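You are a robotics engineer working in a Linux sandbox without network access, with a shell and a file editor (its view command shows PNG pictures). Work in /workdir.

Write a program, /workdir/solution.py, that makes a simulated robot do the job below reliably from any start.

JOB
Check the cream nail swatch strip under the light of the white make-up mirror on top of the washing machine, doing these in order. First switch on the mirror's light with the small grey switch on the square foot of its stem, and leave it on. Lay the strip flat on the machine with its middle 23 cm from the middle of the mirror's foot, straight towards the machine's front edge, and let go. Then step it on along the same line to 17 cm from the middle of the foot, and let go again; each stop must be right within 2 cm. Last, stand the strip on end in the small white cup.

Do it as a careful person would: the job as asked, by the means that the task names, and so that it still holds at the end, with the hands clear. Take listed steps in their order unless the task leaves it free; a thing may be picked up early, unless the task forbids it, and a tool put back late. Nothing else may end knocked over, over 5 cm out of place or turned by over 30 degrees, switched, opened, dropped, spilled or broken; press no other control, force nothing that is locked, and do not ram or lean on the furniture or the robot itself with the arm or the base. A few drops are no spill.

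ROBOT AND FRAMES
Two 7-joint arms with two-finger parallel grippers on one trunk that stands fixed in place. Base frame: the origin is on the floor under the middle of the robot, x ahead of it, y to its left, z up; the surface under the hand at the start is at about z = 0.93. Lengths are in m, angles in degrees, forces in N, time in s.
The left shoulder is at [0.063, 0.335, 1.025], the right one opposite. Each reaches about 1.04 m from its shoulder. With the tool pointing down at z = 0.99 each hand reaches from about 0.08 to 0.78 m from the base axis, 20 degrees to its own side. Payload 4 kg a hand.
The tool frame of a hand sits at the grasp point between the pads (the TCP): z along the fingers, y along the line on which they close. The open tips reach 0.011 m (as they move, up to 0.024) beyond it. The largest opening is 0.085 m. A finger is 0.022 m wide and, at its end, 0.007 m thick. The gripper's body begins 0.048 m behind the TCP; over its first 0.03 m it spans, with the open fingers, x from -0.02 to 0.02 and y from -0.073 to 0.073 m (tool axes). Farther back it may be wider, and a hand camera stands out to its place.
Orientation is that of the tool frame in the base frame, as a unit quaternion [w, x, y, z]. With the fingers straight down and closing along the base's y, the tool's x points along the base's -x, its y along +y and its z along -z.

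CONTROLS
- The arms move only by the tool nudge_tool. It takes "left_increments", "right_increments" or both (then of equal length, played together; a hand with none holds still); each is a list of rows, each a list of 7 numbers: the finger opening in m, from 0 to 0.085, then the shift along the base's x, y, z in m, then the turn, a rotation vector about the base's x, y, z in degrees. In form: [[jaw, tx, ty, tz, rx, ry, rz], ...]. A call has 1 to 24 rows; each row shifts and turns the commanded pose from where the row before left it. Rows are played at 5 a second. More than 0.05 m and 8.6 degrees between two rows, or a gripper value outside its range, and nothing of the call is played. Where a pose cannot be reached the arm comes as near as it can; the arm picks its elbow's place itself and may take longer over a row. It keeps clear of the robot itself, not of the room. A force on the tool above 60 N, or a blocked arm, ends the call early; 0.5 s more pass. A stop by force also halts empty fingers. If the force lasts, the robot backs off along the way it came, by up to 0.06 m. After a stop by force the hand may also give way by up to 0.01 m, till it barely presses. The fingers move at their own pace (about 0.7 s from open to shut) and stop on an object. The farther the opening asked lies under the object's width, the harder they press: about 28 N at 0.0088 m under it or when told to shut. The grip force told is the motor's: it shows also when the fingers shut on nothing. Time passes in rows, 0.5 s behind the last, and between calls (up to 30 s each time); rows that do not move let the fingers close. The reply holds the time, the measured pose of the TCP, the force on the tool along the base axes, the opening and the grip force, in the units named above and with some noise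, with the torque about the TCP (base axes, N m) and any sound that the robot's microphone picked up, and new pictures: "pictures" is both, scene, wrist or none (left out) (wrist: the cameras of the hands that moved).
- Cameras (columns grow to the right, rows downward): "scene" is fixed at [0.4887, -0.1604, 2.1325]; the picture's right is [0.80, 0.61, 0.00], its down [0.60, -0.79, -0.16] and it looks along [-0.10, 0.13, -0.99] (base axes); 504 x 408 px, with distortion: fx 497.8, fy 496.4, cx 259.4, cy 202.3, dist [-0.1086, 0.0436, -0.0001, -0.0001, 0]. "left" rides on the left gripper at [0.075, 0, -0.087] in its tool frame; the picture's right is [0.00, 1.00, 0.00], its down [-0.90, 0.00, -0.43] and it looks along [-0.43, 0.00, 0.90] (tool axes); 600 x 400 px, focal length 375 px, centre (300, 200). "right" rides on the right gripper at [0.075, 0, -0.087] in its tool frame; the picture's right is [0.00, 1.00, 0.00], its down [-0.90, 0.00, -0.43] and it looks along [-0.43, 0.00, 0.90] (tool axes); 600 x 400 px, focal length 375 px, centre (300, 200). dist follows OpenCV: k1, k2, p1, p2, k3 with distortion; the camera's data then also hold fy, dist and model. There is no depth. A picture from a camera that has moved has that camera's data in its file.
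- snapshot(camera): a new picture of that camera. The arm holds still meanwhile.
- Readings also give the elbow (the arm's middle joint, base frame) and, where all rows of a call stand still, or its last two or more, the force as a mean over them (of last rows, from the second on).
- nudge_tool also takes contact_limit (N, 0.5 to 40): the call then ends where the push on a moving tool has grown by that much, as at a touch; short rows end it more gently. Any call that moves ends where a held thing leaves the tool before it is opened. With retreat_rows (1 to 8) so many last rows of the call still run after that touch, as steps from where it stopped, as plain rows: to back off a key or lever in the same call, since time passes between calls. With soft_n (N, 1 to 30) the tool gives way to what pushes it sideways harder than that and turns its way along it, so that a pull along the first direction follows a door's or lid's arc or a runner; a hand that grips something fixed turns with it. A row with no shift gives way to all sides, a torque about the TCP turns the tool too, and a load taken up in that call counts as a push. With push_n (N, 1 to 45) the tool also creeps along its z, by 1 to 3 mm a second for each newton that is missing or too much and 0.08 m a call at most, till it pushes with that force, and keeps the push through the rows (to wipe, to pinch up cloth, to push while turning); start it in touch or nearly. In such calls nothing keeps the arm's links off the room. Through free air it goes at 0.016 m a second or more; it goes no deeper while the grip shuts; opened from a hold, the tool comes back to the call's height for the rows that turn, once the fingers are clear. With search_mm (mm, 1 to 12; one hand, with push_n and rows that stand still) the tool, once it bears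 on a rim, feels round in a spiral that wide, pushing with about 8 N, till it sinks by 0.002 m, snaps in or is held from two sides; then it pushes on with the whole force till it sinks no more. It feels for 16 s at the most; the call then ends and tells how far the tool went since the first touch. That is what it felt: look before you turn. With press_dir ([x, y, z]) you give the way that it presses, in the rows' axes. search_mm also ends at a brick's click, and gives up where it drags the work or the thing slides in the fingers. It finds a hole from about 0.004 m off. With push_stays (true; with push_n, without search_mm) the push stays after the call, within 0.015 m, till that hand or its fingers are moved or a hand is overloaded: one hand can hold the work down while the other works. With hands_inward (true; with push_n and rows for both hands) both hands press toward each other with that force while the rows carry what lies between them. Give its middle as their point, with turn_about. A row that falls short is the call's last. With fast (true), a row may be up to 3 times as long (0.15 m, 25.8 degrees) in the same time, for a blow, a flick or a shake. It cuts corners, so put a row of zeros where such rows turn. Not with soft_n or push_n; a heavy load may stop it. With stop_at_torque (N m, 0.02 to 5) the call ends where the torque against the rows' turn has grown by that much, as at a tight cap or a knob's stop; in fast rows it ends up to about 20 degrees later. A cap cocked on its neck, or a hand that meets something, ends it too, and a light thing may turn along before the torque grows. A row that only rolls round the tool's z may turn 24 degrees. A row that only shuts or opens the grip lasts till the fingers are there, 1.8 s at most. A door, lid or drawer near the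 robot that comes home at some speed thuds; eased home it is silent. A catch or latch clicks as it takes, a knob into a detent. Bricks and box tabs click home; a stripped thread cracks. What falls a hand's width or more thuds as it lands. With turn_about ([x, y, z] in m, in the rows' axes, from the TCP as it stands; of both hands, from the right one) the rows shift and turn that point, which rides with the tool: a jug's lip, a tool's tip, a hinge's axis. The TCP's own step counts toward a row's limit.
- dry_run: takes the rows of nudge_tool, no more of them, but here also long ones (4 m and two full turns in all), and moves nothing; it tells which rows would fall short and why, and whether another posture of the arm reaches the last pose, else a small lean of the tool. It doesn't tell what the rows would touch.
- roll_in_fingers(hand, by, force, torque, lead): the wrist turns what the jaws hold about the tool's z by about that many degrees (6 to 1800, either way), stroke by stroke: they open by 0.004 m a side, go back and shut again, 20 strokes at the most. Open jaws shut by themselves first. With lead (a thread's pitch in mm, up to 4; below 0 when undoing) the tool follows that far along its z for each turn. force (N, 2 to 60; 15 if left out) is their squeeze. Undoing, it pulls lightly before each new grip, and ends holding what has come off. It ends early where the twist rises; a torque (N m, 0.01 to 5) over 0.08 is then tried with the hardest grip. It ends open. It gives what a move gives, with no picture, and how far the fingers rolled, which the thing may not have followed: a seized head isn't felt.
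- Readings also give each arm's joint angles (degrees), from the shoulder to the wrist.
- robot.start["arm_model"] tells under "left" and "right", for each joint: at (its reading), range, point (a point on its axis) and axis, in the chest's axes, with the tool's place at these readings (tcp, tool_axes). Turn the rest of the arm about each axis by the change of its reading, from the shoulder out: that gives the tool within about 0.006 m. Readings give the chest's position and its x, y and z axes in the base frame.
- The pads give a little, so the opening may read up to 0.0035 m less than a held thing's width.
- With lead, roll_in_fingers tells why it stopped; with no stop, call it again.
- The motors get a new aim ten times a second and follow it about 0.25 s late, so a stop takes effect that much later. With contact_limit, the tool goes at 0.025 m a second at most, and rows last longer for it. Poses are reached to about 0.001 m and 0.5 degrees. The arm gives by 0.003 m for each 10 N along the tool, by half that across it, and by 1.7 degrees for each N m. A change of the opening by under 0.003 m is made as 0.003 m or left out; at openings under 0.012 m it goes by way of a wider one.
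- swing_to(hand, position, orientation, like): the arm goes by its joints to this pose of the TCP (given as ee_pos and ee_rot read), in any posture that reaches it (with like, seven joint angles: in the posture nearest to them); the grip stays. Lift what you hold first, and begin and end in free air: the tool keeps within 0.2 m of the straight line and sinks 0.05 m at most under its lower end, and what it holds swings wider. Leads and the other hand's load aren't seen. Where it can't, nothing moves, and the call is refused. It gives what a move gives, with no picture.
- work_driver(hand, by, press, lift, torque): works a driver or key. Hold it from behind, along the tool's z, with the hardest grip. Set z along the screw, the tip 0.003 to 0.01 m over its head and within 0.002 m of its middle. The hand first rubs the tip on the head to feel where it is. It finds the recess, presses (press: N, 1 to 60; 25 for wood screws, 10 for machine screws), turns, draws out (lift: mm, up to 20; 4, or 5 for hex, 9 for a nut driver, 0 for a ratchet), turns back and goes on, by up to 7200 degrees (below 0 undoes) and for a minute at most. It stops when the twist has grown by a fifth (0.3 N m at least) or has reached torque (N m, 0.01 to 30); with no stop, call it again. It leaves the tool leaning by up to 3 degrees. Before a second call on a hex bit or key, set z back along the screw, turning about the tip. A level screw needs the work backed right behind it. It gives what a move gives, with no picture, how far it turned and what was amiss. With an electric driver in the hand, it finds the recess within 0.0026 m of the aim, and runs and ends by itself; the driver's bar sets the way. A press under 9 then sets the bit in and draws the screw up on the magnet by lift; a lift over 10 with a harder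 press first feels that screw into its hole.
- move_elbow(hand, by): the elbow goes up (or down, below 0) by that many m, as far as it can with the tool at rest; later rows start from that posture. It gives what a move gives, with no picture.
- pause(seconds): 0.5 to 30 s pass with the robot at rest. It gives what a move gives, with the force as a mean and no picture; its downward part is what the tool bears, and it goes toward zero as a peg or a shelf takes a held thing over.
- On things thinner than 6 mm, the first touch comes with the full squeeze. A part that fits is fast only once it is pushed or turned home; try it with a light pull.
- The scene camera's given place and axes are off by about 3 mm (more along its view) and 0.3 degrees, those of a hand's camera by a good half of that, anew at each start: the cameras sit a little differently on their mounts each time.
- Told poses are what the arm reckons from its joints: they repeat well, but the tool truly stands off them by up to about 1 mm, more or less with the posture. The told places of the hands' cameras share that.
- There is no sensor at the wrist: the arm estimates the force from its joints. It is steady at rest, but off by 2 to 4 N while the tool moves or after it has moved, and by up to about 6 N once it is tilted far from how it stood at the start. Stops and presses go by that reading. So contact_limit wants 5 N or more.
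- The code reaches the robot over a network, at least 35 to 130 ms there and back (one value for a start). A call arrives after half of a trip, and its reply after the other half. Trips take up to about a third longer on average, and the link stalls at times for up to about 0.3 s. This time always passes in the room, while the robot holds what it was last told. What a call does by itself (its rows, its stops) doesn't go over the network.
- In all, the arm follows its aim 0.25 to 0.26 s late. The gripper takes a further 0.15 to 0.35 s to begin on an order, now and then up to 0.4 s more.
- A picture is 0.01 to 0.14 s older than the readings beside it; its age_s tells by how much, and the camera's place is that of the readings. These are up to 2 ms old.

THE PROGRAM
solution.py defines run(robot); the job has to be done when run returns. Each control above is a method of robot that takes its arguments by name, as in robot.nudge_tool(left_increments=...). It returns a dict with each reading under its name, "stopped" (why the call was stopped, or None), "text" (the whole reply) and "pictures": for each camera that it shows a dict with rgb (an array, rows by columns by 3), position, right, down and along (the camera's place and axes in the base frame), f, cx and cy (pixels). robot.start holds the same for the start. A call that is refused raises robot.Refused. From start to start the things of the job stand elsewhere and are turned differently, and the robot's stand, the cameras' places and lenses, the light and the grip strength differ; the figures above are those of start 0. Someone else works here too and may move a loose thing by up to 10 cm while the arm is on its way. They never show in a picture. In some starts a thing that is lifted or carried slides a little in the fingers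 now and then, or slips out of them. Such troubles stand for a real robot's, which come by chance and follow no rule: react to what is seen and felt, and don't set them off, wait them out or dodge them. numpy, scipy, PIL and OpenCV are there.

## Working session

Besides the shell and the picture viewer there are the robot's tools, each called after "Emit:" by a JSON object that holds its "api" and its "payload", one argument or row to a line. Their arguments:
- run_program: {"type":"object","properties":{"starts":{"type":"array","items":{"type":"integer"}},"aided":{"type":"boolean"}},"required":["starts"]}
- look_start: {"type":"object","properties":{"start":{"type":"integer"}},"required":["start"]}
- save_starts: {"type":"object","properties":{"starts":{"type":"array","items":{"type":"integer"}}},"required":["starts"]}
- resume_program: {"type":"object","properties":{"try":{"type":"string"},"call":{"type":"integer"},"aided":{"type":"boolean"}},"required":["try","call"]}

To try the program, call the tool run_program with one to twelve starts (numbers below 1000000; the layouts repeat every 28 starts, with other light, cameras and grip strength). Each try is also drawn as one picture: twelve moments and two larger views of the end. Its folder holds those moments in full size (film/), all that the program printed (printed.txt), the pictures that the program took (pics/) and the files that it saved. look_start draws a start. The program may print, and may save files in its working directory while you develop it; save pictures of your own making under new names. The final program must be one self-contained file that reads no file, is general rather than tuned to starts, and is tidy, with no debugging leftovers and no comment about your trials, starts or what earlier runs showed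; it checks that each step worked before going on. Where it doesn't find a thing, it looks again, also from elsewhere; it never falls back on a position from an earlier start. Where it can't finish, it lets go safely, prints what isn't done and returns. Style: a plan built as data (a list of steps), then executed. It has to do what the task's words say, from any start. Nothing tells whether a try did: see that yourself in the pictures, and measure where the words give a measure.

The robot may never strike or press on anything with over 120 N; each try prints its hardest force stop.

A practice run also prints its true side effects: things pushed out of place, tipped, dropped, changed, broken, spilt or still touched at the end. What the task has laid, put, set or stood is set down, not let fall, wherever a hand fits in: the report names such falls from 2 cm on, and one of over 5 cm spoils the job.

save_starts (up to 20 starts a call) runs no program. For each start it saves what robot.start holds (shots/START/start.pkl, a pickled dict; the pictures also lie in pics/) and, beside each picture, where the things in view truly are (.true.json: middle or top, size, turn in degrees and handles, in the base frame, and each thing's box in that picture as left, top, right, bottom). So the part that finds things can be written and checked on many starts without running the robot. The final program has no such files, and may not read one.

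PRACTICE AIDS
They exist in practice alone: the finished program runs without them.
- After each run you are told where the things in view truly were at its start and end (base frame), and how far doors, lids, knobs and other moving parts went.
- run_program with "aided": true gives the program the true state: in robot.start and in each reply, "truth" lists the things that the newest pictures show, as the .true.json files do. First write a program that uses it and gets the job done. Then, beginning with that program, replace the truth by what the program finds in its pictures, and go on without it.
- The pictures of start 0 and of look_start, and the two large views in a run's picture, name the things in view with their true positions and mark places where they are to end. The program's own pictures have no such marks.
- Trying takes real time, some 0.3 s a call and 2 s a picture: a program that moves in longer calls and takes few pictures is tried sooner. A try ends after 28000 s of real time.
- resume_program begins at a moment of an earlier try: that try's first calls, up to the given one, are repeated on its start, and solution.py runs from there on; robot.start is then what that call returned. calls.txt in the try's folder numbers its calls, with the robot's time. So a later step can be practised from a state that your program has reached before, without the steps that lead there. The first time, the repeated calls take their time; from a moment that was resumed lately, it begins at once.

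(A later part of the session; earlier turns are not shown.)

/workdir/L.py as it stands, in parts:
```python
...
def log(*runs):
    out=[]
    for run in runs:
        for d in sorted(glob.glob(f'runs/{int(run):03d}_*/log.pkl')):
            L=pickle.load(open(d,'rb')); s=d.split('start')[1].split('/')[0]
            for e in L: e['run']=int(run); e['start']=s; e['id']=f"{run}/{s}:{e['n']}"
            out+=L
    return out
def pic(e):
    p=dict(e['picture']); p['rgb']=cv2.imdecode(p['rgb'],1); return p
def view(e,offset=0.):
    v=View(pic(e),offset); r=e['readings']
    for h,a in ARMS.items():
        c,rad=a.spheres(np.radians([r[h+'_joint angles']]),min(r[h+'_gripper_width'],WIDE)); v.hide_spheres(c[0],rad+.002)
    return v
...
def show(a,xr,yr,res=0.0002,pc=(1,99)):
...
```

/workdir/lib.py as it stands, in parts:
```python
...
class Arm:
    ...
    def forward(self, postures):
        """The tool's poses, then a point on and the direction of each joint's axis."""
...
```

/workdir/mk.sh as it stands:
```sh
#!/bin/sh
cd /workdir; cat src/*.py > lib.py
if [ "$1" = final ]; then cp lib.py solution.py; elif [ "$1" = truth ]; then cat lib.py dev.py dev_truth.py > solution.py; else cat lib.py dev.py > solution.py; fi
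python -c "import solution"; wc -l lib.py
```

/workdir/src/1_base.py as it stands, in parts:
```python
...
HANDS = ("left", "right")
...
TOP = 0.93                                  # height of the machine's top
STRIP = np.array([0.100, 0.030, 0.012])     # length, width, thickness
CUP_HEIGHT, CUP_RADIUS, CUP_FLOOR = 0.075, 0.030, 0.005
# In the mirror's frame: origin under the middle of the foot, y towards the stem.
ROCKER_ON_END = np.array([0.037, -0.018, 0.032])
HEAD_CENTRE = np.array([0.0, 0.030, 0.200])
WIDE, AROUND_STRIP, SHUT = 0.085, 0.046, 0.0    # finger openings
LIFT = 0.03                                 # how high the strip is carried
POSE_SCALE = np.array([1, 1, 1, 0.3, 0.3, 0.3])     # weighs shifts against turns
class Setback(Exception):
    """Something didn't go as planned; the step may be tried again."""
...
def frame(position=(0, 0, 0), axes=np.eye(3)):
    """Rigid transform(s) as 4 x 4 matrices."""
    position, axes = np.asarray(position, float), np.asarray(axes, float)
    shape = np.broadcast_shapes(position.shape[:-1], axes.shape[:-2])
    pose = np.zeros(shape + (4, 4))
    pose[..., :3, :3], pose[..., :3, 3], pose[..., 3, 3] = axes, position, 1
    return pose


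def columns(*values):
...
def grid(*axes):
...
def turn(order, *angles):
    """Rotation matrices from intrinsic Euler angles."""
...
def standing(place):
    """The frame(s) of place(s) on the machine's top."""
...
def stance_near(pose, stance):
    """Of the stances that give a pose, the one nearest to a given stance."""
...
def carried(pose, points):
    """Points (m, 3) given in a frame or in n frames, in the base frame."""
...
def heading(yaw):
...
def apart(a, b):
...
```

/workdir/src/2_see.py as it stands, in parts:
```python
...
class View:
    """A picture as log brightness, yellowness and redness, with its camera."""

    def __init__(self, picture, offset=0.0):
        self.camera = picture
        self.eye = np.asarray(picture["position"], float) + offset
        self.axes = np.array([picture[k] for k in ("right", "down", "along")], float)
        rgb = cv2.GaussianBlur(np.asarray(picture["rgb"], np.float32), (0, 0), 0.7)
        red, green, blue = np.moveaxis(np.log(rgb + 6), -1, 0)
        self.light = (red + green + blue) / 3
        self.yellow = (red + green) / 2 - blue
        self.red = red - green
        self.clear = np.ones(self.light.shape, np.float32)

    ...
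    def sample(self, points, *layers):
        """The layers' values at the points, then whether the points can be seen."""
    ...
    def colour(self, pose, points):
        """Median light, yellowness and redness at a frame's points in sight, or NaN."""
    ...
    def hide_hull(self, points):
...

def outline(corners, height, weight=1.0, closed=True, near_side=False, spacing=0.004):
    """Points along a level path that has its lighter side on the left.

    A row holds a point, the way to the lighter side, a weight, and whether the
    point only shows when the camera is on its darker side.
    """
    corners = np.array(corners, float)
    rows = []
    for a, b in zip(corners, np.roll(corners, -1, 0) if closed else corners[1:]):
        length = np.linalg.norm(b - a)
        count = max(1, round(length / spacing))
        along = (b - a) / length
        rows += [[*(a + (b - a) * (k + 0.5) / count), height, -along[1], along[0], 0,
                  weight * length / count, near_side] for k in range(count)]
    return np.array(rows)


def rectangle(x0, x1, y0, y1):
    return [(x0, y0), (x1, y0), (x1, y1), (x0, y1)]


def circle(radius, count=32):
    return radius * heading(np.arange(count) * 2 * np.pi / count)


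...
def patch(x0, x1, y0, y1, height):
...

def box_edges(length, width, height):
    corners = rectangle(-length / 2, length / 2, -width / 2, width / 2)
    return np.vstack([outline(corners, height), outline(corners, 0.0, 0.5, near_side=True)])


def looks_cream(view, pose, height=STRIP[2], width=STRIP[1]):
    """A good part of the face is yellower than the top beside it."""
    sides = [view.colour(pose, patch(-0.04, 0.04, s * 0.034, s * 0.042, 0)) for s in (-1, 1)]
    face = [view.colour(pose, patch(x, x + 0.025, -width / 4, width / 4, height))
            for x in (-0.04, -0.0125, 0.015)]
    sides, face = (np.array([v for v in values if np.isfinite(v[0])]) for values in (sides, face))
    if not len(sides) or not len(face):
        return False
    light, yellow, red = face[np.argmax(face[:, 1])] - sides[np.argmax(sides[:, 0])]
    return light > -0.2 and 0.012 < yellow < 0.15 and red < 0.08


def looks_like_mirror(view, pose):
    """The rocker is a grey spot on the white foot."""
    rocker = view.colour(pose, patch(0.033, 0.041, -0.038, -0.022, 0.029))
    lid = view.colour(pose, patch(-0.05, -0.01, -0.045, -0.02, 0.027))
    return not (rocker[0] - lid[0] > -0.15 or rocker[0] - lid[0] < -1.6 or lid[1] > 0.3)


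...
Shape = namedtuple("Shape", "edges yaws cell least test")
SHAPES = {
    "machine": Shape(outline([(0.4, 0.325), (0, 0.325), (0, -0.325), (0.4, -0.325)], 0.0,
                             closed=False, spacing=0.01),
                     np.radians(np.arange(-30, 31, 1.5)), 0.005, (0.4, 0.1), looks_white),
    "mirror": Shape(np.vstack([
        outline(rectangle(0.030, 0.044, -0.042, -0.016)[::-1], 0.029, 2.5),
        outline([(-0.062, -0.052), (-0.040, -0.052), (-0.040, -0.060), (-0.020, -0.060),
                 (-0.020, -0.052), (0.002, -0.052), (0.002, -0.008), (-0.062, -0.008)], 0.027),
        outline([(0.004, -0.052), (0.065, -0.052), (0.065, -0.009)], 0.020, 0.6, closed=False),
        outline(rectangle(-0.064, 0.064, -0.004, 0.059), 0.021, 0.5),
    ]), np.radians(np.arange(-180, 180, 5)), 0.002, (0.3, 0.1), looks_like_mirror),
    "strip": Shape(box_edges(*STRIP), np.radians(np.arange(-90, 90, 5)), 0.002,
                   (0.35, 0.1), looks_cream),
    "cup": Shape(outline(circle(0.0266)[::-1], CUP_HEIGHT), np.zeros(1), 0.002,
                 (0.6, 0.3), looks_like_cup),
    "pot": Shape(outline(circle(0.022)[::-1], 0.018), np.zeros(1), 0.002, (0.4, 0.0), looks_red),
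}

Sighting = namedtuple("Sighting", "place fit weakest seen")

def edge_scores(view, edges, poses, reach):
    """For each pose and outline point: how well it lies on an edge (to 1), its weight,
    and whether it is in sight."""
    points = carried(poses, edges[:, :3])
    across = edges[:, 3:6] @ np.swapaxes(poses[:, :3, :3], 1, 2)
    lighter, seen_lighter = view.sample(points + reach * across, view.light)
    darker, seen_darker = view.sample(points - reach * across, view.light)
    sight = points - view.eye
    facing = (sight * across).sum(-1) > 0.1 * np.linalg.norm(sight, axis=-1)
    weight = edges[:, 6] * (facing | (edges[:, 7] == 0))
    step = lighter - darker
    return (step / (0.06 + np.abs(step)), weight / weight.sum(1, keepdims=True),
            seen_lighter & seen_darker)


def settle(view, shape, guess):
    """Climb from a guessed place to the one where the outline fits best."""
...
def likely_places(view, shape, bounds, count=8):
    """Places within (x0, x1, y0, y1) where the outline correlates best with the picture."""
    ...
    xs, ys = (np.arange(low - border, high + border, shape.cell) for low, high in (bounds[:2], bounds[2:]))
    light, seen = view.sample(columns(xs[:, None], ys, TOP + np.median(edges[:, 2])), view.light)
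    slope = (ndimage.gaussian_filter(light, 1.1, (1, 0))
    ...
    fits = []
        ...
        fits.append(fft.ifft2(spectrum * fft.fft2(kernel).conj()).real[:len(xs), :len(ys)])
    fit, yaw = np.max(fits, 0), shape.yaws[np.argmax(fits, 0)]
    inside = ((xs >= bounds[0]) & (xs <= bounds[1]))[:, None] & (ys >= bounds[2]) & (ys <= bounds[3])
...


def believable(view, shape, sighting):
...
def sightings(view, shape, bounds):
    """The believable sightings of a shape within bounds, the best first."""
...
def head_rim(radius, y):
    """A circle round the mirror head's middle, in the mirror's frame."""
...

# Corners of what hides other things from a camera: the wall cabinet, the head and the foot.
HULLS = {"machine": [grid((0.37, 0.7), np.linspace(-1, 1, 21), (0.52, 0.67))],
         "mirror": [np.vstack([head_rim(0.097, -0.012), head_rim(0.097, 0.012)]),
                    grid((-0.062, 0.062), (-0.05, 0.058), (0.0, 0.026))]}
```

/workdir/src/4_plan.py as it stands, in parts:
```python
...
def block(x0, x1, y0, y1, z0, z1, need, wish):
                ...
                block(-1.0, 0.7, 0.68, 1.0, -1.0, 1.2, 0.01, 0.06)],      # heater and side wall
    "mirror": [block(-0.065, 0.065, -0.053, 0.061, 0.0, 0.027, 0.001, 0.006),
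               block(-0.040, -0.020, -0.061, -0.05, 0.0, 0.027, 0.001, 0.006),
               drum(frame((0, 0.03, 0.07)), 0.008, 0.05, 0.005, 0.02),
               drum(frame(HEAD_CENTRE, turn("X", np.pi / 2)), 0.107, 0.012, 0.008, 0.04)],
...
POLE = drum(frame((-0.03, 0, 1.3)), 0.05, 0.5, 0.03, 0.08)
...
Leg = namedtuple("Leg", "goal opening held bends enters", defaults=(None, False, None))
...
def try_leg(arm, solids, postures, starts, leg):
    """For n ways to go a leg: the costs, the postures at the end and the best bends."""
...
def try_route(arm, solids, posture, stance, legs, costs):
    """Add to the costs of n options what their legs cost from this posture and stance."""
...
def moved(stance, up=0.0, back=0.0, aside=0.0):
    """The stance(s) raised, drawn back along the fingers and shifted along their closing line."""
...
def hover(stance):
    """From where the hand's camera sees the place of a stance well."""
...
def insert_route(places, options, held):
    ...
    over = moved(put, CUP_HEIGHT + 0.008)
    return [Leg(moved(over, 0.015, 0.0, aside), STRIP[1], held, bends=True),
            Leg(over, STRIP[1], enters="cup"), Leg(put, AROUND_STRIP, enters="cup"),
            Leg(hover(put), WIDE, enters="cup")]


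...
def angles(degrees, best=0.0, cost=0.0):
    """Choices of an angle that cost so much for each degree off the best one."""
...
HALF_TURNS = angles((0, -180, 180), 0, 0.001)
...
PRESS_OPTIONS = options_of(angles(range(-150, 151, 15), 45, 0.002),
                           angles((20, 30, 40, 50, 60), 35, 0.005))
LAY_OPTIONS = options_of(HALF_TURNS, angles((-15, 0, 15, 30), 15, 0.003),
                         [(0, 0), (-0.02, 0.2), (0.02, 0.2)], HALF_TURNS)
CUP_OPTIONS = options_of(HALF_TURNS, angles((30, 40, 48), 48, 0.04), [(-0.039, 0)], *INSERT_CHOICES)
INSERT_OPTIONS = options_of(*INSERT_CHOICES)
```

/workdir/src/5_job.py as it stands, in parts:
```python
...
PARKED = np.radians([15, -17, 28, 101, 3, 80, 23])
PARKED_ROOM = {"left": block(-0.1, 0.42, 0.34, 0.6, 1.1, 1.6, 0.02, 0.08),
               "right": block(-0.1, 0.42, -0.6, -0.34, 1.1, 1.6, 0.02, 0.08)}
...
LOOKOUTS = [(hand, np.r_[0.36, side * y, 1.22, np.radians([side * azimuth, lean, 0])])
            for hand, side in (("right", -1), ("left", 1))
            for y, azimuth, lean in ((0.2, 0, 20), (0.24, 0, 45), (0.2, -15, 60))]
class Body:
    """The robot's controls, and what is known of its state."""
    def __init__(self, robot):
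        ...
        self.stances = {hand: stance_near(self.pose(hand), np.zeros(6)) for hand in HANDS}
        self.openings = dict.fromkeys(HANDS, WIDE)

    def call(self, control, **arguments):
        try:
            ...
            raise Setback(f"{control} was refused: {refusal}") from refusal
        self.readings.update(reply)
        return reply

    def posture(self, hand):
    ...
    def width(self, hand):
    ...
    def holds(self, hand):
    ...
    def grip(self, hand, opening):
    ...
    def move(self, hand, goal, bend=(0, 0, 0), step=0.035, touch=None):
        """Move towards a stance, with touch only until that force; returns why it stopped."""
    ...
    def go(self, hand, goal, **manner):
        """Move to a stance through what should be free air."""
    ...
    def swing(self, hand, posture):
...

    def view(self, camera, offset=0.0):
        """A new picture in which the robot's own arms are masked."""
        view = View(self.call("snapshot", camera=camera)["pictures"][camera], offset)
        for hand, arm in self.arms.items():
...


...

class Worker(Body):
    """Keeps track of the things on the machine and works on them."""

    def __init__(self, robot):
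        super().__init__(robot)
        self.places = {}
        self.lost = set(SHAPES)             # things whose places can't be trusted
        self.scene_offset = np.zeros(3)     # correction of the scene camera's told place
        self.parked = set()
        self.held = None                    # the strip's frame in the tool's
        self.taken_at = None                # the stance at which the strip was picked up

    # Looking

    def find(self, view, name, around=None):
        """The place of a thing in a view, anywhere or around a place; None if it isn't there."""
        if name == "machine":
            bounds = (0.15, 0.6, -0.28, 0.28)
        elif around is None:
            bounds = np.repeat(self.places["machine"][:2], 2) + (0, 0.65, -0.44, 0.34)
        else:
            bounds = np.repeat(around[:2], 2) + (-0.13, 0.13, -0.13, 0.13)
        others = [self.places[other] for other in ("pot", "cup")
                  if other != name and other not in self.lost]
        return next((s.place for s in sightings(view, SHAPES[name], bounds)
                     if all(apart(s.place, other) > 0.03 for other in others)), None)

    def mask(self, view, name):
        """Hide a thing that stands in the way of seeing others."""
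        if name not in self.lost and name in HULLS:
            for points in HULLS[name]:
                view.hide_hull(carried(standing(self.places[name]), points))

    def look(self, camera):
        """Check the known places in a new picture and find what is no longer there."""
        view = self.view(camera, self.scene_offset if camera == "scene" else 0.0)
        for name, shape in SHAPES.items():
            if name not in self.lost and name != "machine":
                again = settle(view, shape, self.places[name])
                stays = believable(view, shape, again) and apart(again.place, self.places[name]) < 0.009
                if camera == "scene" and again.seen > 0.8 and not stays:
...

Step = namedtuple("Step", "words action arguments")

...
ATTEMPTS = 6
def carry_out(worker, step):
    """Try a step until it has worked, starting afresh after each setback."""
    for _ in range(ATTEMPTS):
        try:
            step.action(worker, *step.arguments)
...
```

View /workdir/m1.png

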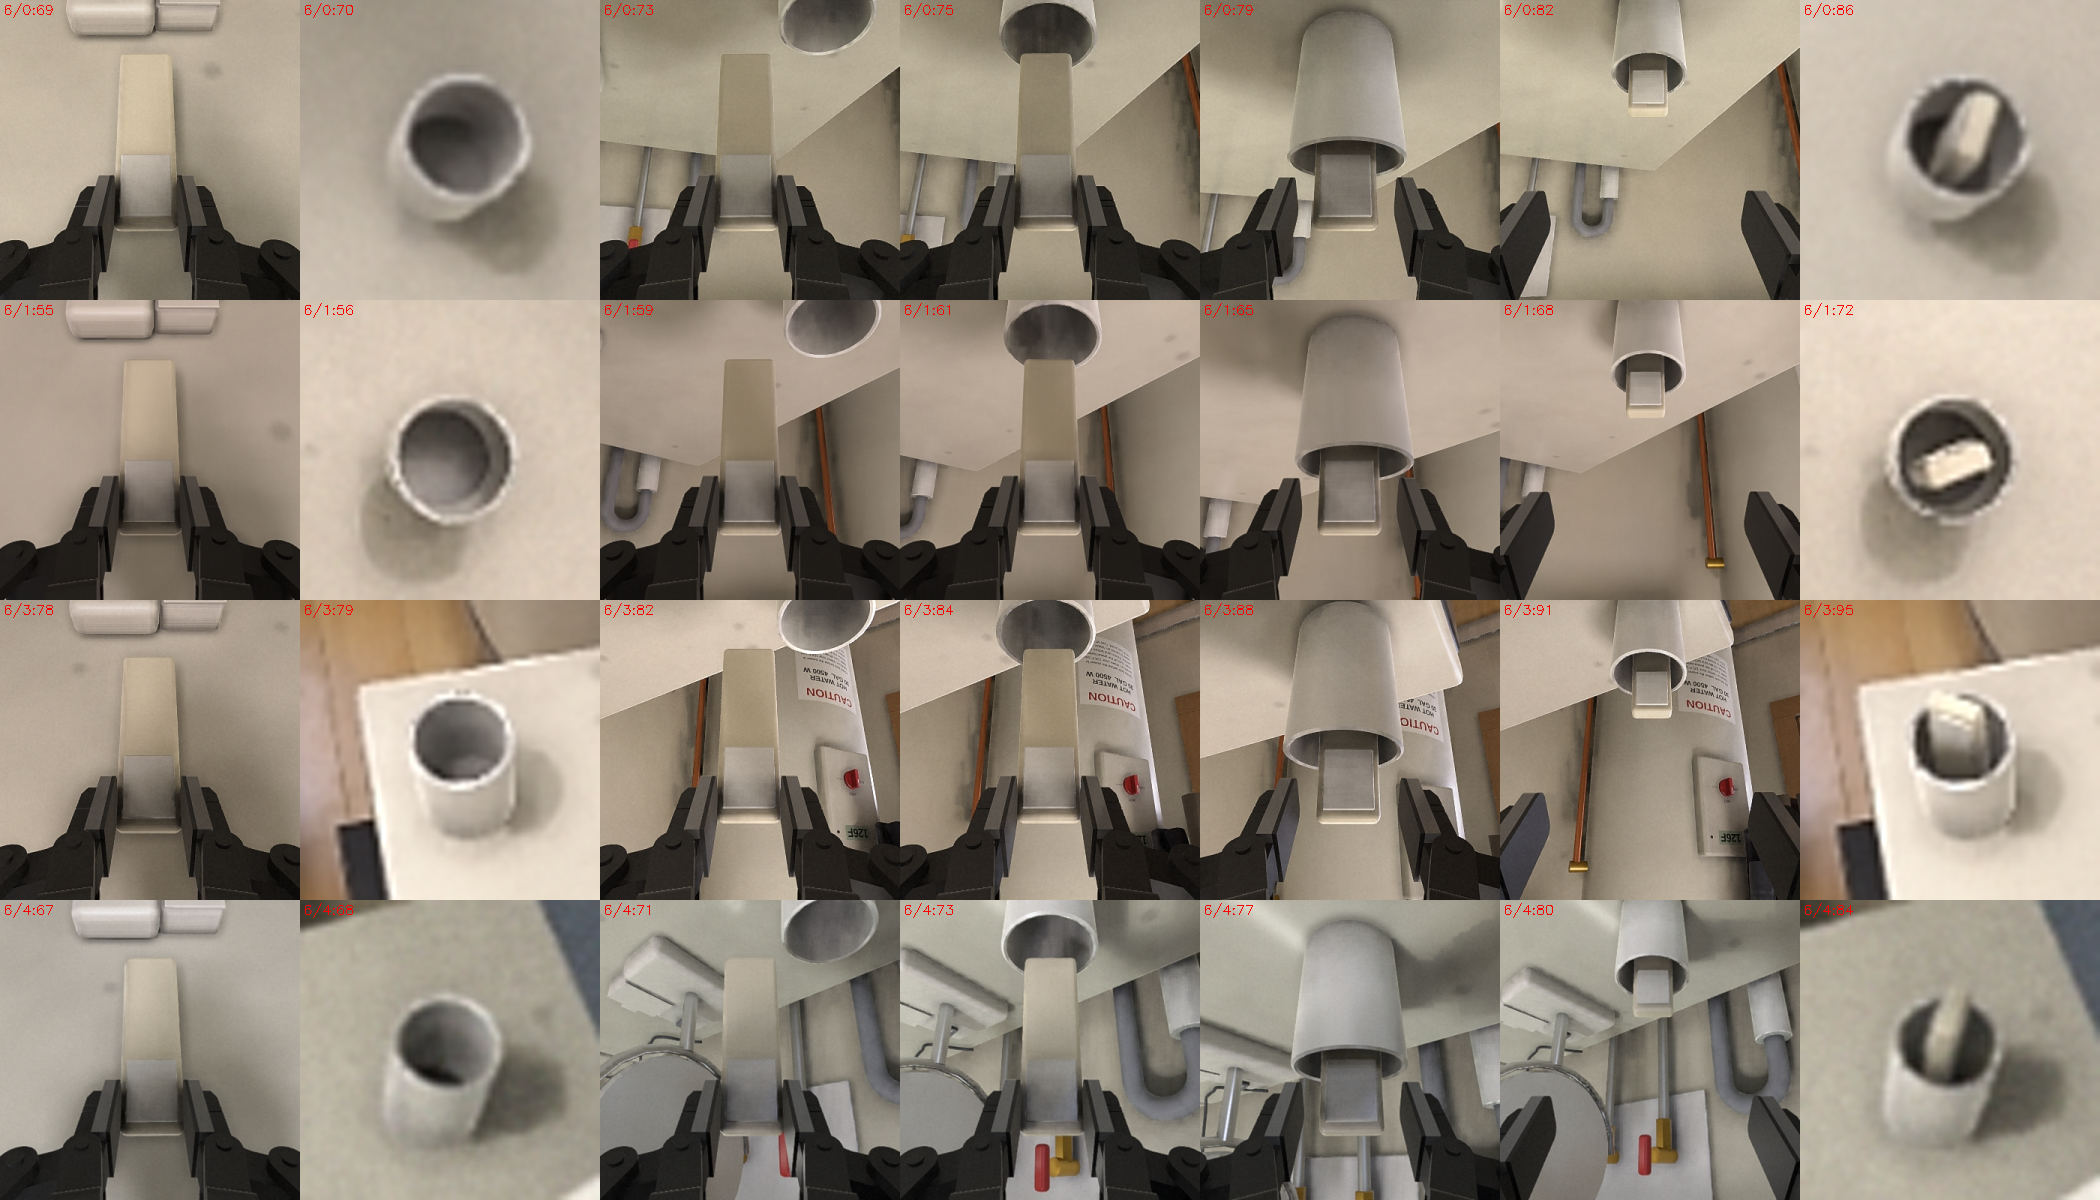

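```bash
cd /workdir && cp -r src src_v1 && python - <<'E'
import re
def sub(path, old, new, count=1):
    s=open(path).read(); assert old in s, (path, old); open(path,'w').write(s.replace(old,new,count))
b='src/1_base.py'
sub(b,"STRIP = np.array([0.100, 0.030, 0.012])","STRIP = np.array([0.100, 0.030, 0.014])")
sub(b,"0.075, 0.030, 0.005","0.075, 0.030, 0.008")
sub(b,"[0.037, -0.018, 0.032]","[0.037, -0.023, 0.032]")
sub(b,"[0.0, 0.030, 0.200]","[0.0, 0.025, 0.200]")
p='src/4_plan.py'
sub(p,"block(-0.065, 0.065, -0.053, 0.061,","block(-0.069, 0.069, -0.058, 0.056,")
sub(p,"block(-0.040, -0.020, -0.061, -0.05,","block(-0.040, -0.020, -0.066, -0.05,")
sub(p,"frame((0, 0.03, 0.07))","frame((0, 0.025, 0.07))")
sub(p,"moved(over, 0.015, 0.0, aside)","moved(over, 0.0, 0.03, aside)")
sub(p,"""            Leg(over, STRIP[1], enters="cup")""","""            Leg(over, STRIP[1], enters="cup")""")
sub(p,"[(0, 0), (-0.02, 0.2), (0.02, 0.2)], HALF_TURNS)","""[(0, 0), (-0.02, 0.2), (0.02, 0.2)],
                         HALF_TURNS + angles((-90, -45, 45, 90), 0, 0.04))""")
s='src/2_see.py'
t=open(s).read()
a=t.index("def outline("); z=t.index("def rectangle(")
t=t[:a]+'''def outline(corners, height, weight=1.0, tint=0.0, closed=True, near_side=False, spacing=0.004):
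    """Points along a level path that has its lighter side on the left.

    A row holds a point, the way to the lighter side, a weight, whether the point
    only shows to a camera on its darker side, and how much yellow counts as light.
    """
    corners = np.array(corners, float)
    rows = []
    for a, b in zip(corners, np.roll(corners, -1, 0) if closed else corners[1:]):
        length = np.linalg.norm(b - a)
        count = max(1, round(length / spacing))
        along = (b - a) / length
        rows += [[*(a + (b - a) * (k + 0.5) / count), height, -along[1], along[0], 0,
                  weight * length / count, near_side, tint] for k in range(count)]
    return np.array(rows)


'''+t[z:]
a=t.index("def box_edges("); z=t.index("def looks_cream(")
t=t[:a]+t[z:]
t=t.replace("patch(0.033, 0.041, -0.038, -0.022, 0.029)","patch(0.033, 0.041, -0.043, -0.027, 0.029)").replace("patch(-0.05, -0.01, -0.045, -0.02, 0.027)","patch(-0.05, -0.01, -0.05, -0.025, 0.027)")
a=t.index('    "mirror": Shape('); z=t.index('    "cup": Shape(')
t=t[:a]+'''    "mirror": Shape(np.vstack([
        outline(rectangle(0.030, 0.045, -0.047, -0.020)[::-1], 0.029, 2.5),
        outline([(-0.062, -0.057), (-0.040, -0.057), (-0.040, -0.065), (-0.020, -0.065),
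                 (-0.020, -0.057), (0.002, -0.057), (0.002, -0.013), (-0.062, -0.013)], 0.027),
        outline([(0.004, -0.055), (0.069, -0.055), (0.069, -0.012)], 0.019, 0.6, closed=False),
        outline(rectangle(-0.069, 0.069, -0.007, 0.055), 0.019, 0.6),
    ]), np.radians(np.arange(-180, 180, 5)), 0.002, (0.3, 0.1), looks_like_mirror),
    "strip": Shape(np.vstack([
        outline(rectangle(-0.049, 0.049, -0.015, 0.015), 0.012, tint=3),
        outline(rectangle(-0.049, 0.049, -0.015, 0.015), 0.0, 0.5, tint=3, near_side=True),
        outline(rectangle(-0.0445, -0.0145, -0.012, 0.012), 0.015, 0.8, tint=-3),
    ]), np.radians(np.arange(-180, 180, 5)), 0.002, (0.35, 0.1), looks_cream),
'''+t[z:]
t=t.replace('''Sighting = namedtuple(''','''STRIP_END = Shape(outline(rectangle(-0.015, 0.015, -0.007, 0.007), CUP_FLOOR + STRIP[0], tint=3),
                  np.radians(np.arange(-90, 90, 15)), 0.002, (0.5, 0.1), lambda view, pose: True)

Sighting = namedtuple(''')
t=t.replace('''    lighter, seen_lighter = view.sample(points + reach * across, view.light)
    darker, seen_darker = view.sample(points - reach * across, view.light)
''','''    light, yellow, seen = view.sample(np.array([points + reach * across, points - reach * across]),
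                                      view.light, view.yellow)
''').replace('''    step = lighter - darker
    return (step / (0.06 + np.abs(step)), weight / weight.sum(1, keepdims=True),
            seen_lighter & seen_darker)
''','''    step = np.subtract(*(light + edges[:, 8] * yellow))
    return step / (0.06 + np.abs(step)), weight / weight.sum(1, keepdims=True), seen.all(0)
''')
a=t.index('    light, seen = view.sample(columns(xs'); z=t.index('    fit, yaw = np.max(fits')
t=t[:a]+'''    level = columns(xs[:, None], ys, TOP + np.median(edges[:, 2]))
    light, yellow, seen = view.sample(level, view.light, view.yellow)
    size = [fft.next_fast_len(n) for n in light.shape]
    fits = np.zeros((len(shape.yaws),) + light.shape, np.float32)
    for tint in np.unique(edges[:, 8]):
        slope = sum(unit * ndimage.gaussian_filter(light + tint * yellow, 1.1, order)
                    for unit, order in ((1, (1, 0)), (1j, (0, 1))))
        slope *= ndimage.binary_erosion(seen, iterations=2) / (0.015 + np.abs(slope))
        spectrum = fft.fft2(slope.astype(np.complex64), size)
        x, y, _, across_x, across_y, _, weight = edges[edges[:, 8] == tint, :7].T
        for fit, spin in zip(fits, np.exp(1j * shape.yaws)):
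            spots = np.round((x + 1j * y) * spin / shape.cell)
            kernel = np.zeros(size, np.complex64)
            np.add.at(kernel, (spots.real.astype(int), spots.imag.astype(int)),
                      (across_x + 1j * across_y) * spin * weight)
            fit += fft.ifft2(spectrum * fft.fft2(kernel).conj()).real[:len(xs), :len(ys)]
'''+t[z:]
t=t.replace('''# Corners of what hides''','''def ring_is_lit(view, mirror):
    """Whether the ring on the head's face outshines the foot; None if it isn't in sight."""
    pose = standing(mirror)
    lights = [view.colour(pose, head_rim(radius, -0.008))[0] for radius in (0.075, 0.079, 0.083)]
    lead = np.max(lights) - view.colour(pose, LID)[0]
    return None if np.isnan(lead) else lead > -0.1


# Corners of what hides''').replace("grid((-0.062, 0.062), (-0.05, 0.058), (0.0, 0.026))","grid((-0.066, 0.066), (-0.055, 0.053), (0.0, 0.026))")
t=t.replace("lid = view.colour(pose, patch(-0.05, -0.01, -0.05, -0.025, 0.027))","lid = view.colour(pose, LID)")
t=t.replace("def looks_cream(","LID = patch(-0.05, -0.01, -0.05, -0.025, 0.027)     # of the battery box in the mirror's foot\n\n\ndef looks_cream(")
open(s,'w').write(t)

j='src/5_job.py'
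t=open(j).read()
a=t.index("class Worker(Body):"); z=t.index("Step = namedtuple(")
t=t[:a]+'''class Worker(Body):
    """Keeps track of the things on the machine and works on them."""

    def __init__(self, robot):
        super().__init__(robot)
        self.places = {}
        self.lost = set(SHAPES)     # things whose places can't be trusted
        self.measured = set()       # things whose places were taken from close by
        self.marks = {}             # places as the less exact scene camera sees them
        self.doubted = []           # (thing, place) that a close look didn't bear out
        self.parked = set()
        self.held = None            # the strip's frame in the tool's
        self.taken_at = None        # the stance at which the strip was picked up
        self.setbacks = 0           # within the present step

    # Looking

    def find(self, view, name, around=None, shunned=()):
        """The place of a thing in a view, anywhere or around a place; None if it isn't there."""
        if name == "machine":
            bounds = (0.15, 0.6, -0.28, 0.28)
        elif around is None:
            bounds = np.repeat(self.places["machine"][:2], 2) + (0, 0.65, -0.44, 0.34)
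        else:
            bounds = square(around, 0.13)
        shunned = [*shunned, *(self.places[other] for other in {"pot", "cup"} - {name} - self.lost)]
        return next((s.place for s in sightings(view, SHAPES[name], bounds)
                     if all(apart(s.place, other) > 0.03 for other in shunned)), None)

    def mask(self, view, name):
        """Hide a thing that stands in the way of seeing others."""
        if name not in self.lost and name in HULLS:
            for points in HULLS[name]:
                view.hide_hull(carried(standing(self.places[name]), points))

    def has_moved(self, view, name):
        """Whether the scene camera sees that a thing has left its place."""
        mark = self.marks.get(name, self.places[name])
        if settle(view, SHAPES[name], mark).seen < 0.8:
            return False
        place = self.find(view, name, mark)
        if place is None or apart(place, mark) > (0.005 if name in self.marks else 0.02):
            return True
        self.marks.setdefault(name, place)
        return False

    def lose(self, name):
        self.lost.add(name)
        self.measured.discard(name)
        self.marks.pop(name, None)

    def look(self, camera):
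        """Notice in a new picture what has moved, and search it for what is lost."""
        view, scene = self.view(camera), camera == "scene"
        for name in SHAPES:
            if scene and name != "machine" and name not in self.lost and self.has_moved(view, name):
                self.lose(name)
            if name in self.lost and (name != "strip" or self.held is None):
                doubted = [place for thing, place in self.doubted if scene and thing == name]
                place = self.find(view, name, shunned=doubted)
                if place is not None:
                    self.places[name] = place
                    self.lost.remove(name)
                    if scene:
                        self.marks[name] = place
            if "machine" in self.lost:
                break
            self.mask(view, name)

    def locate(self, *names):
        """Bring the places up to date, looking from elsewhere until these things are found."""
        wanted = {"machine", *names}
        self.look("scene")
        if wanted & self.lost and len(self.parked) < 2:
            self.park(*HANDS)
            self.look("scene")
        for hand, stance in LOOKOUTS:
            if wanted & self.lost:
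                self.travel(hand, Leg(stance[None], WIDE, bends=True))
                self.look(hand)
        if wanted & self.lost:
            self.doubted.clear()
            raise Setback("not found: " + ", ".join(sorted(wanted & self.lost)))

    def inspect(self, hand, name):
        """Measure a thing's place with the camera of a hand that is over it."""
        view = self.view(hand)
        if name != "mirror":
            self.mask(view, "mirror")
        place = self.find(view, name, self.places[name])
        if place is None:
            self.doubted.append((name, self.places[name]))
            self.lose(name)
            raise Setback(f"the {name} isn't where it was expected")
        if apart(place, self.marks.get(name, place)) > 0.02:
            del self.marks[name]
        self.places[name] = place
        self.lost.discard(name)
        self.measured.add(name)
        return view

    def sees_strip_in_cup(self, camera):
        return bool(sightings(self.view(camera), STRIP_END, square(self.places["cup"], 0.04)))

    # Getting about

    def solids(self, hand):
        """What the arm has to keep clear of, with the other arm parked."""
        solids = [(name, solid._replace(pose=standing(self.places[name]) @ solid.pose))
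                  for name in SOLIDS if name in self.places for solid in SOLIDS[name]]
        return solids + [("robot", POLE)] + [("robot", PARKED_ROOM[h]) for h in HANDS if h != hand]

    def costs(self, hand, legs, costs):
        return try_route(self.arms[hand], self.solids(hand), self.posture(hand),
                         self.stances[hand], legs, costs)

    def travel(self, hand, leg, **manner):
        """Go a leg by the best way round what stands in between."""
        self.park(*(other for other in HANDS if other != hand))
        cost, _, bend = try_leg(self.arms[hand], self.solids(hand), self.posture(hand)[None],
                                self.stances[hand][None], leg)
        if not np.isfinite(cost[0]):
            raise Setback("there is no free way")
        self.parked.discard(hand)
        self.go(hand, leg.goal[0], bend=bend[0], **manner)

    def park(self, *hands):
        for hand in hands:
            if hand in self.parked:
                continue
            if self.places:
                home = stance_near(self.arms[hand].forward(PARKED[None])[0][0], np.zeros(6))
                with contextlib.suppress(Setback):
                    self.travel(hand, Leg(home[None], self.width(hand), bends=True))
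            self.swing(hand, PARKED)
            self.parked.add(hand)

    def choose(self, route, options, hands=HANDS, **supposed):
        """The least cost of a route, with its hand and its option as one row."""
        values, costs = options
        # After a setback other options get their turn.
        costs = costs + np.random.default_rng(self.setbacks).random(len(costs)) * 0.2 * self.setbacks
        legs = route({**self.places, **supposed}, values)
        costs = np.array([self.costs(hand, legs, costs) for hand in hands])
        hand, option = np.unravel_index(np.argmin(costs), costs.shape)
        return costs[hand, option], hands[hand], values[option, None]

    def approach(self, name, route, options, hands=HANDS, leeways=(0.025, 0.004)):
        """Go the first legs of a route, measuring the thing's place after each.

        A leg is done if the measurement shifts its end by less than its leeway.
        Returns the hand and the route's legs from the last one done.
        """
        for _ in range(5):
            cost, hand, option = self.choose(route, options, hands)
            if not np.isfinite(cost):
                raise Setback(f"there is no way to the {name}")
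            for index, leeway in enumerate(leeways):
                leg = route(self.places, option)[index]
                self.travel(hand, leg, touch=10 if index else None)
                if self.held is None:
                    self.grip(hand, WIDE if index == 0 else leg.opening)
                self.inspect(hand, name)
                legs = route(self.places, option)[index:]
                shift = np.abs((legs[0].goal[0] - self.stances[hand]) * POSE_SCALE).max()
                if shift > leeway or not np.isfinite(self.costs(hand, legs[1:], np.zeros(1))[0]):
                    break
                if self.held is None and index + 1 < len(leeways):
                    self.grip(hand, legs[1].opening)
            else:
                return hand, legs
        raise Setback(f"the {name} doesn't stay in one place")

    # Handling the strip

    def lower(self, hand, leg, touch):
        """Go down a leg until something is felt; returns how far that was above its end."""
        self.move(hand, leg.goal[0], step=0.003, touch=touch)
        return self.stances[hand][2] - leg.goal[0, 2]

    def pick(self, hand, take, lift):
        if self.lower(hand, take, 8) > 0.003:
            raise Setback("a finger met something beside the strip")
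        self.grip(hand, SHUT)
        self.lose("strip")
        if abs(self.width(hand) - STRIP[1]) > 0.005:
            raise Setback("the fingers didn't close on the strip's sides")
        self.held, self.taken_at = lift.held[0], take.goal[0]
        self.go(hand, lift.goal[0], step=0.01)

    def set_down(self, hand, put, *retreat):
        """Lower the strip until it rests, let go and draw back."""
        above = self.stances[hand]
        early = self.lower(hand, put._replace(goal=moved(put.goal, -0.002)), 7) > 0.016
        if not self.holds(hand):
            raise Setback("the strip slipped out of the fingers")
        if early:
            self.go(hand, above, step=0.01)
            raise Setback("the strip met something on its way down")
        self.grip(hand, put.opening)
        self.held = None
        for leg in retreat:
            self.go(hand, leg.goal[0], step=0.015)

    def shift_strip(self, place):
        """Take the strip, lay it down at a place and measure where it lies."""
        self.places["stop"] = place
        hand, (_, take, lift, carry, *put_down) = self.approach("strip", lay_route, LAY_OPTIONS)
        self.pick(hand, take, lift)
        self.travel(hand, carry)
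        self.set_down(hand, *put_down)
        self.grip(hand, WIDE)
        self.places["strip"] = place
        self.inspect(hand, "strip")

    def withdraw(self):
        """Put back what is held, let go and park the arms."""
        for hand in HANDS:
            if self.holds(hand) and self.held is not None:
                with contextlib.suppress(Setback):
                    self.travel(hand, Leg(moved(self.taken_at, LIFT)[None], STRIP[1], self.held[None], True))
                self.move(hand, moved(self.stances[hand], TOP - self.stances[hand][2]), step=0.004, touch=7)
            if self.holds(hand):
                self.grip(hand, min(WIDE, self.width(hand) + 0.016))
            if self.stances[hand][2] < TOP + 0.1:
                self.move(hand, moved(self.stances[hand], LIFT), step=0.01)
                self.move(hand, hover(self.stances[hand]))
        self.held = None
        self.park(*HANDS)

    # The steps

    def switch_on(self):
        self.locate("mirror")
        for force in (12, 25, 40):
            hand, (watch, above, touch) = self.approach(
                "mirror", press_route, PRESS_OPTIONS, leeways=[0.025])
            self.grip(hand, SHUT)
            self.go(hand, above.goal[0], touch=10)
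            self.lower(hand, touch._replace(goal=moved(touch.goal, -0.008 - 0.0003 * force)), force)
            clicked = "click" in str(self.heard)
            self.go(hand, above.goal[0], step=0.01)
            self.go(hand, watch.goal[0])
            self.grip(hand, WIDE)
            lit = ring_is_lit(self.inspect(hand, "mirror"), self.places["mirror"])
            if lit or (lit is None and clicked):
                return
        raise Setback("the light doesn't come on")

    def stop(self, distance):
        """The place that far from the middle of the foot, towards the front edge."""
        self.locate("mirror")
        if "mirror" not in self.measured:
            self.approach("mirror", press_route, PRESS_OPTIONS, leeways=[0.025])
        yaw = self.places["machine"][2]
        return np.r_[self.places["mirror"][:2] - distance * heading(yaw), yaw]

    def lay(self, distance):
        stop = self.stop(distance)
        if "strip" in self.lost:
            self.locate("strip")
        self.shift_strip(stop)
        miss = apart(self.places["strip"], self.stop(distance))
        if miss > 0.01:
            raise Setback(f"the strip lies {100 * miss:.1f} cm off its stop")

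    def make_room(self):
        """Turn the strip where it lies if it can't be taken to the cup as it is."""
        for spin in np.radians([0, 30, -30, 60, -60, 90]):
            place = self.places["strip"] + (0, 0, spin)
            if np.isfinite(self.choose(cup_route, CUP_OPTIONS, strip=place)[0]):
                if spin:
                    self.shift_strip(place)
                return

    def stand_in_cup(self):
        if self.setbacks and "cup" in self.places and self.sees_strip_in_cup("scene"):
            return
        self.locate("strip", "cup")
        self.make_room()
        hand, (_, take, lift, *_) = self.approach("strip", cup_route, CUP_OPTIONS)
        self.pick(hand, take, lift)
        self.look("scene")
        _, (_, *put_down) = self.approach(
            "cup", lambda places, options: insert_route(places, options, self.held),
            INSERT_OPTIONS, [hand])
        self.set_down(hand, *put_down)
        seen = self.sees_strip_in_cup(hand)
        self.park(hand)
        if not self.sees_strip_in_cup("scene") and not seen:
            raise Setback("the strip isn't seen in the cup")


'''+t[z:]
t=t.replace("""        self.openings = dict.fromkeys(HANDS, WIDE)
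""","""        self.openings = dict.fromkeys(HANDS, WIDE)
        self.heard = None
""").replace("""        self.readings.update(reply)
""","""        self.readings.update(reply)
        self.heard = reply.get("heard")
""").replace("def view(self, camera, offset=0.0):","def view(self, camera):").replace('["pictures"][camera], offset)','["pictures"][camera])')
t=t.replace("    for _ in range(ATTEMPTS):\n","    for worker.setbacks in range(ATTEMPTS):\n")
open(j,'w').write(t)
sub(s,"def __init__(self, picture, offset=0.0):","def __init__(self, picture):")
sub(s,', float) + offset',', float)')
sub(s,"def circle(","def square(place, reach):\n    \"\"\"The bounds (x0, x1, y0, y1) round a place.\"\"\"\n    return np.repeat(place[:2], 2) + reach * np.array([-1, 1, -1, 1])\n\n\ndef circle(")
sub('L.py',"def view(e,offset=0.):\n    v=View(pic(e),offset);","def view(e):\n    v=View(pic(e));")
sub('L.py',"            for e in L: e['run']","            for e in L:\n                if 'mirror light switch' in e['T']: e['truth']['mirror']=np.array(e['T']['mirror light switch']['pivot'][:2])-[.037,-.033]\n            for e in L: e['run']")
E
cat > dev.py <<'E'


# ---- development only
import pickle, time, traceback, builtins
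_run = run
np.set_printoptions(precision=4, suppress=True, linewidth=200)
LOG = []
W = {}
OUT = []
def note(*a): OUT.append(' '.join(str(x) for x in a))
def print(*a): note(*a); builtins.print(str(a[0]).replace('Setback while trying to ', 'SB ')[:150]) if not str(a[0]).startswith('Done') else None
def _truth(reply):
    T = {t['name']: t for t in reply.get('truth', [])}
    out = {}
    if 'mirror light switch' in T: out['mirror'] = np.array(T['mirror light switch']['pivot'][:2]) - [.037, -.033]
    for k, n in (('strip', 'nail swatch'), ('cup', 'rinsing cup'), ('pot', 'gel polish pot')):
        if n in T: out[k] = np.array(T[n]['centre'])
    return T, out
_call = Body.call
def call(self, control, **a):
    W['w'] = self; W['n'] = W.get('n', 0) + 1
    r = _call(self, control, **a)
    if control == 'snapshot':
        T, out = _truth(r); W['T'] = out
        p = dict(r['pictures'][a['camera']]); p['rgb'] = cv2.imencode('.png', p['rgb'])[1]
        LOG.append(dict(n=W['n'], camera=a['camera'], picture=p, T=T, truth=out, readings={k: v for k, v in self.readings.items() if k not in ('pictures', 'truth', 'arm_model')},
                        places=dict(self.places), held=self.held, stack=[f.name for f in traceback.extract_stack()[-9:-1]]))
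        s = T.get('nail swatch')
        note(f"  {W['n']} snap {a['camera']}", {k: v.round(3).tolist() for k, v in out.items()}, s and (s['yaw'], s['tilt']))
    else:
        h = a.get('hand') or ('left' if 'left_increments' in a else 'right')
        note(f"  {W['n']} t{r['t']} {control[:5]} {h[0]} {r[h + '_ee_pos']} q{np.round(r[h + '_joint angles']).astype(int).tolist()} w{r[h + '_gripper_width']} F{r[h + '_wrist_force']}", r.get('heard') or '', (r['stopped'] or '')[:110])
    return r
Body.call = call
def _wrap(name, show):
    f = getattr(Worker, name)
    def g(self, *a, **k):
        t = time.process_time(); r = f(self, *a, **k); note(f'  -> {name} {time.process_time() - t:.1f}s', show(self, r, *a)); return r
    setattr(Worker, name, g)
def _err(w, n): return f"{n} {w.places[n][:2].round(3)} {np.degrees(w.places[n][2]):.1f}" + (f" e{((w.places[n][:2] - W['T'][n][:2]) * 1000).round(1)}" if n in W['T'] else '')
_wrap('choose', lambda w, r, *a: r)
_wrap('lower', lambda w, r, *a: round(r, 4))
_wrap('sees_strip_in_cup', lambda w, r, *a: r)
_wrap('inspect', lambda w, r, h, n, *a: _err(w, n) + (f' lit {ring_is_lit(r, w.places[n])}' if n == 'mirror' else ''))
_wrap('look', lambda w, r, *a: (' | '.join(_err(w, n) for n in w.places if n != 'stop'), w.lost))
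def run(robot):
    try: _run(robot)
    except Exception: note(traceback.format_exc()); traceback.print_exc()
    pickle.dump(LOG, open('log.pkl', 'wb')); open('dev.txt', 'w').write('\n'.join(OUT) + '\n')
E
cat > dev_truth.py <<'E'
# ---- development only: the truth replaces what is found
_find = Worker.find
def find(self, view, name, around=None, shunned=()):
    p = _find(self, view, name, around, shunned)
    if name == 'machine' or name not in W['T']: return p
    T = LOG[-1]['T']; t = W['T'][name]
    yaw = np.radians(T['nail swatch']['yaw'] - 90) if name == 'strip' else np.radians(T.get('make-up mirror', {}).get('yaw', 0)) if name == 'mirror' else 0.
    note('     found', name, None if p is None else ((p[:2] - t[:2]) * 1000).round(1))
    return np.r_[t[:2], yaw]
Worker.find = find
E
./mk.sh truth
cat > e3.py <<'E'
from L import *
import sys
np.set_printoptions(precision=2,suppress=True,linewidth=220)
for e in log(*sys.argv[1:]):
    if e['camera']=='scene' or e['held'] is not None: continue
    name='mirror' if 'switch_on' in e['stack'] else 'strip'
    if name=='strip' and e['truth']['strip'][2]>.94: continue
    v=view(e); t=e['truth'][name]; sh=SHAPES[name]
    S=[settle(v,sh,p) for p in likely_places(v,sh,square(t,.13))]
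    good=[s for s in S if apart(s.place,t)<.006]; bad=[s for s in S if apart(s.place,t)>=.006 and believable(v,sh,s)]
    g=max(good,key=lambda s:s.fit,default=None); b=max(bad,key=lambda s:s.fit,default=None)
    f=lambda s:'-' if s is None else f"{((s.place[:2]-t[:2])*1000).round(1)} {np.degrees(s.place[2]):.1f} fit {s.fit:.2f} w {s.weakest:.2f} seen {s.seen:.2f} {believable(v,sh,s)}"
    print(e['id'],name,f(g),'|',f(b))
E
export OMP_NUM_THREADS=1; python e3.py 6
```

```text
1072 lib.py
6/0:5 mirror [1.5 0.5] -0.2 fit 0.46 w 0.02 seen 0.92 False | -
6/0:12 mirror [-0.3  1.5] 0.2 fit 0.51 w 0.19 seen 0.91 True | -
6/0:17 strip [-0.4  2.1] 0.0 fit 0.80 w 0.74 seen 1.00 True | [-13.4   2.3] 0.4 fit 0.59 w 0.15 seen 1.00 True
6/0:28 strip [ 1.5 -1.2] 0.2 fit 0.79 w 0.72 seen 1.00 False | -
6/0:40 strip [ 1.6 -0.4] -0.2 fit 0.77 w 0.70 seen 1.00 True | [36.2 -0.7] 0.9 fit 0.41 w 0.11 seen 1.00 True
6/0:44 strip [ 1.5 -0.4] -0.2 fit 0.82 w 0.74 seen 1.00 True | -
6/0:56 strip [ 1.3 -1.7] -0.6 fit 0.81 w 0.76 seen 1.00 True | -
6/0:63 strip [-0.9  2. ] 0.0 fit 0.79 w 0.71 seen 1.00 True | [35.3  1.3] -182.0 fit 0.42 w 0.34 seen 1.00 True
6/1:5 mirror [-2.   0.7] 0.0 fit 0.50 w 0.10 seen 0.90 True | -
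6/1:12 mirror [-2.   1.7] -0.4 fit 0.55 w 0.28 seen 0.91 True | -
6/1:17 strip [0.6 0.1] -0.2 fit 0.81 w 0.74 seen 1.00 True | -
6/1:29 strip [-0.2  0.5] 0.2 fit 0.79 w 0.73 seen 1.00 True | [-59.2   0.3] -179.8 fit 0.35 w 0.16 seen 1.00 True
6/1:33 strip [-0.5  0.1] -180.5 fit 0.66 w 0.55 seen 1.00 True | [-59.5  -0.5] -178.7 fit 0.37 w 0.23 seen 1.00 True
6/1:45 strip [-1.2  1. ] -0.2 fit 0.85 w 0.82 seen 1.00 True | -
6/1:49 strip [-1.9  0.6] 0.0 fit 0.77 w 0.63 seen 1.00 True | [34.1  0.5] -180.2 fit 0.41 w 0.25 seen 1.00 True
6/3:5 mirror [-2.  -0.7] -0.7 fit 0.41 w 0.27 seen 0.93 True | -
6/3:12 mirror [-2.5 -0.2] 0.6 fit 0.50 w 0.31 seen 0.93 True | -
6/3:15 strip [-1.2 -0.2] 0.0 fit 0.82 w 0.74 seen 1.00 True | [33.1 -0.4] 1.4 fit 0.43 w 0.16 seen 1.00 True
6/3:26 strip [-1.2 -0.5] -0.6 fit 0.83 w 0.75 seen 1.00 True | -
6/3:40 strip [-0.7 -0.4] 0.9 fit 0.82 w 0.71 seen 1.00 True | [33.8  0.3] 2.3 fit 0.43 w 0.11 seen 1.00 True
6/3:52 strip [-0.4  0.1] -0.2 fit 0.80 w 0.72 seen 1.00 True | [34.6  0.1] 0.8 fit 0.44 w 0.14 seen 1.00 True
6/3:56 strip [-0.7  0.1] -0.2 fit 0.83 w 0.74 seen 1.00 True | -
6/3:68 strip [-0.7 -0.2] -0.4 fit 0.83 w 0.75 seen 1.00 True | [35.3 -0.2] -179.3 fit 0.49 w 0.12 seen 1.00 True
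6/3:72 strip [-1. -0.] -0.1 fit 0.78 w 0.64 seen 1.00 True | [-21.2  -0.2] -181.5 fit 0.45 w 0.10 seen 1.00 True
6/4:5 mirror [ 2.2 -1.8] 0.2 fit 0.57 w 0.26 seen 0.91 True | [50.5 47.2] 179.3 fit 0.33 w 0.13 seen 1.00 True
6/4:12 mirror [ 2.  -2.8] 0.4 fit 0.55 w 0.33 seen 0.91 True | -
6/4:15 strip [ 0.3 -2. ] 0.0 fit 0.86 w 0.84 seen 1.00 True | -
6/4:27 strip [ 0.6 -1.2] -0.6 fit 0.86 w 0.86 seen 1.00 True | [35.8 -0.9] 1.4 fit 0.45 w 0.13 seen 1.00 True
6/4:39 strip [ 0.8 -1.2] 0.4 fit 0.85 w 0.83 seen 1.00 True | -
6/4:43 strip [ 0.8 -1. ] 0.4 fit 0.85 w 0.84 seen 1.00 True | -
6/4:55 strip [ 0.3 -1.4] -0.2 fit 0.83 w 0.81 seen 1.00 True | [38.1 -0.9] -179.1 fit 0.44 w 0.18 seen 1.00 True
6/4:61 strip [-4.2 -1. ] -0.2 fit 0.79 w 0.69 seen 1.00 True | [31.8 -1. ] -179.8 fit 0.41 w 0.30 seen 1.00 True
```

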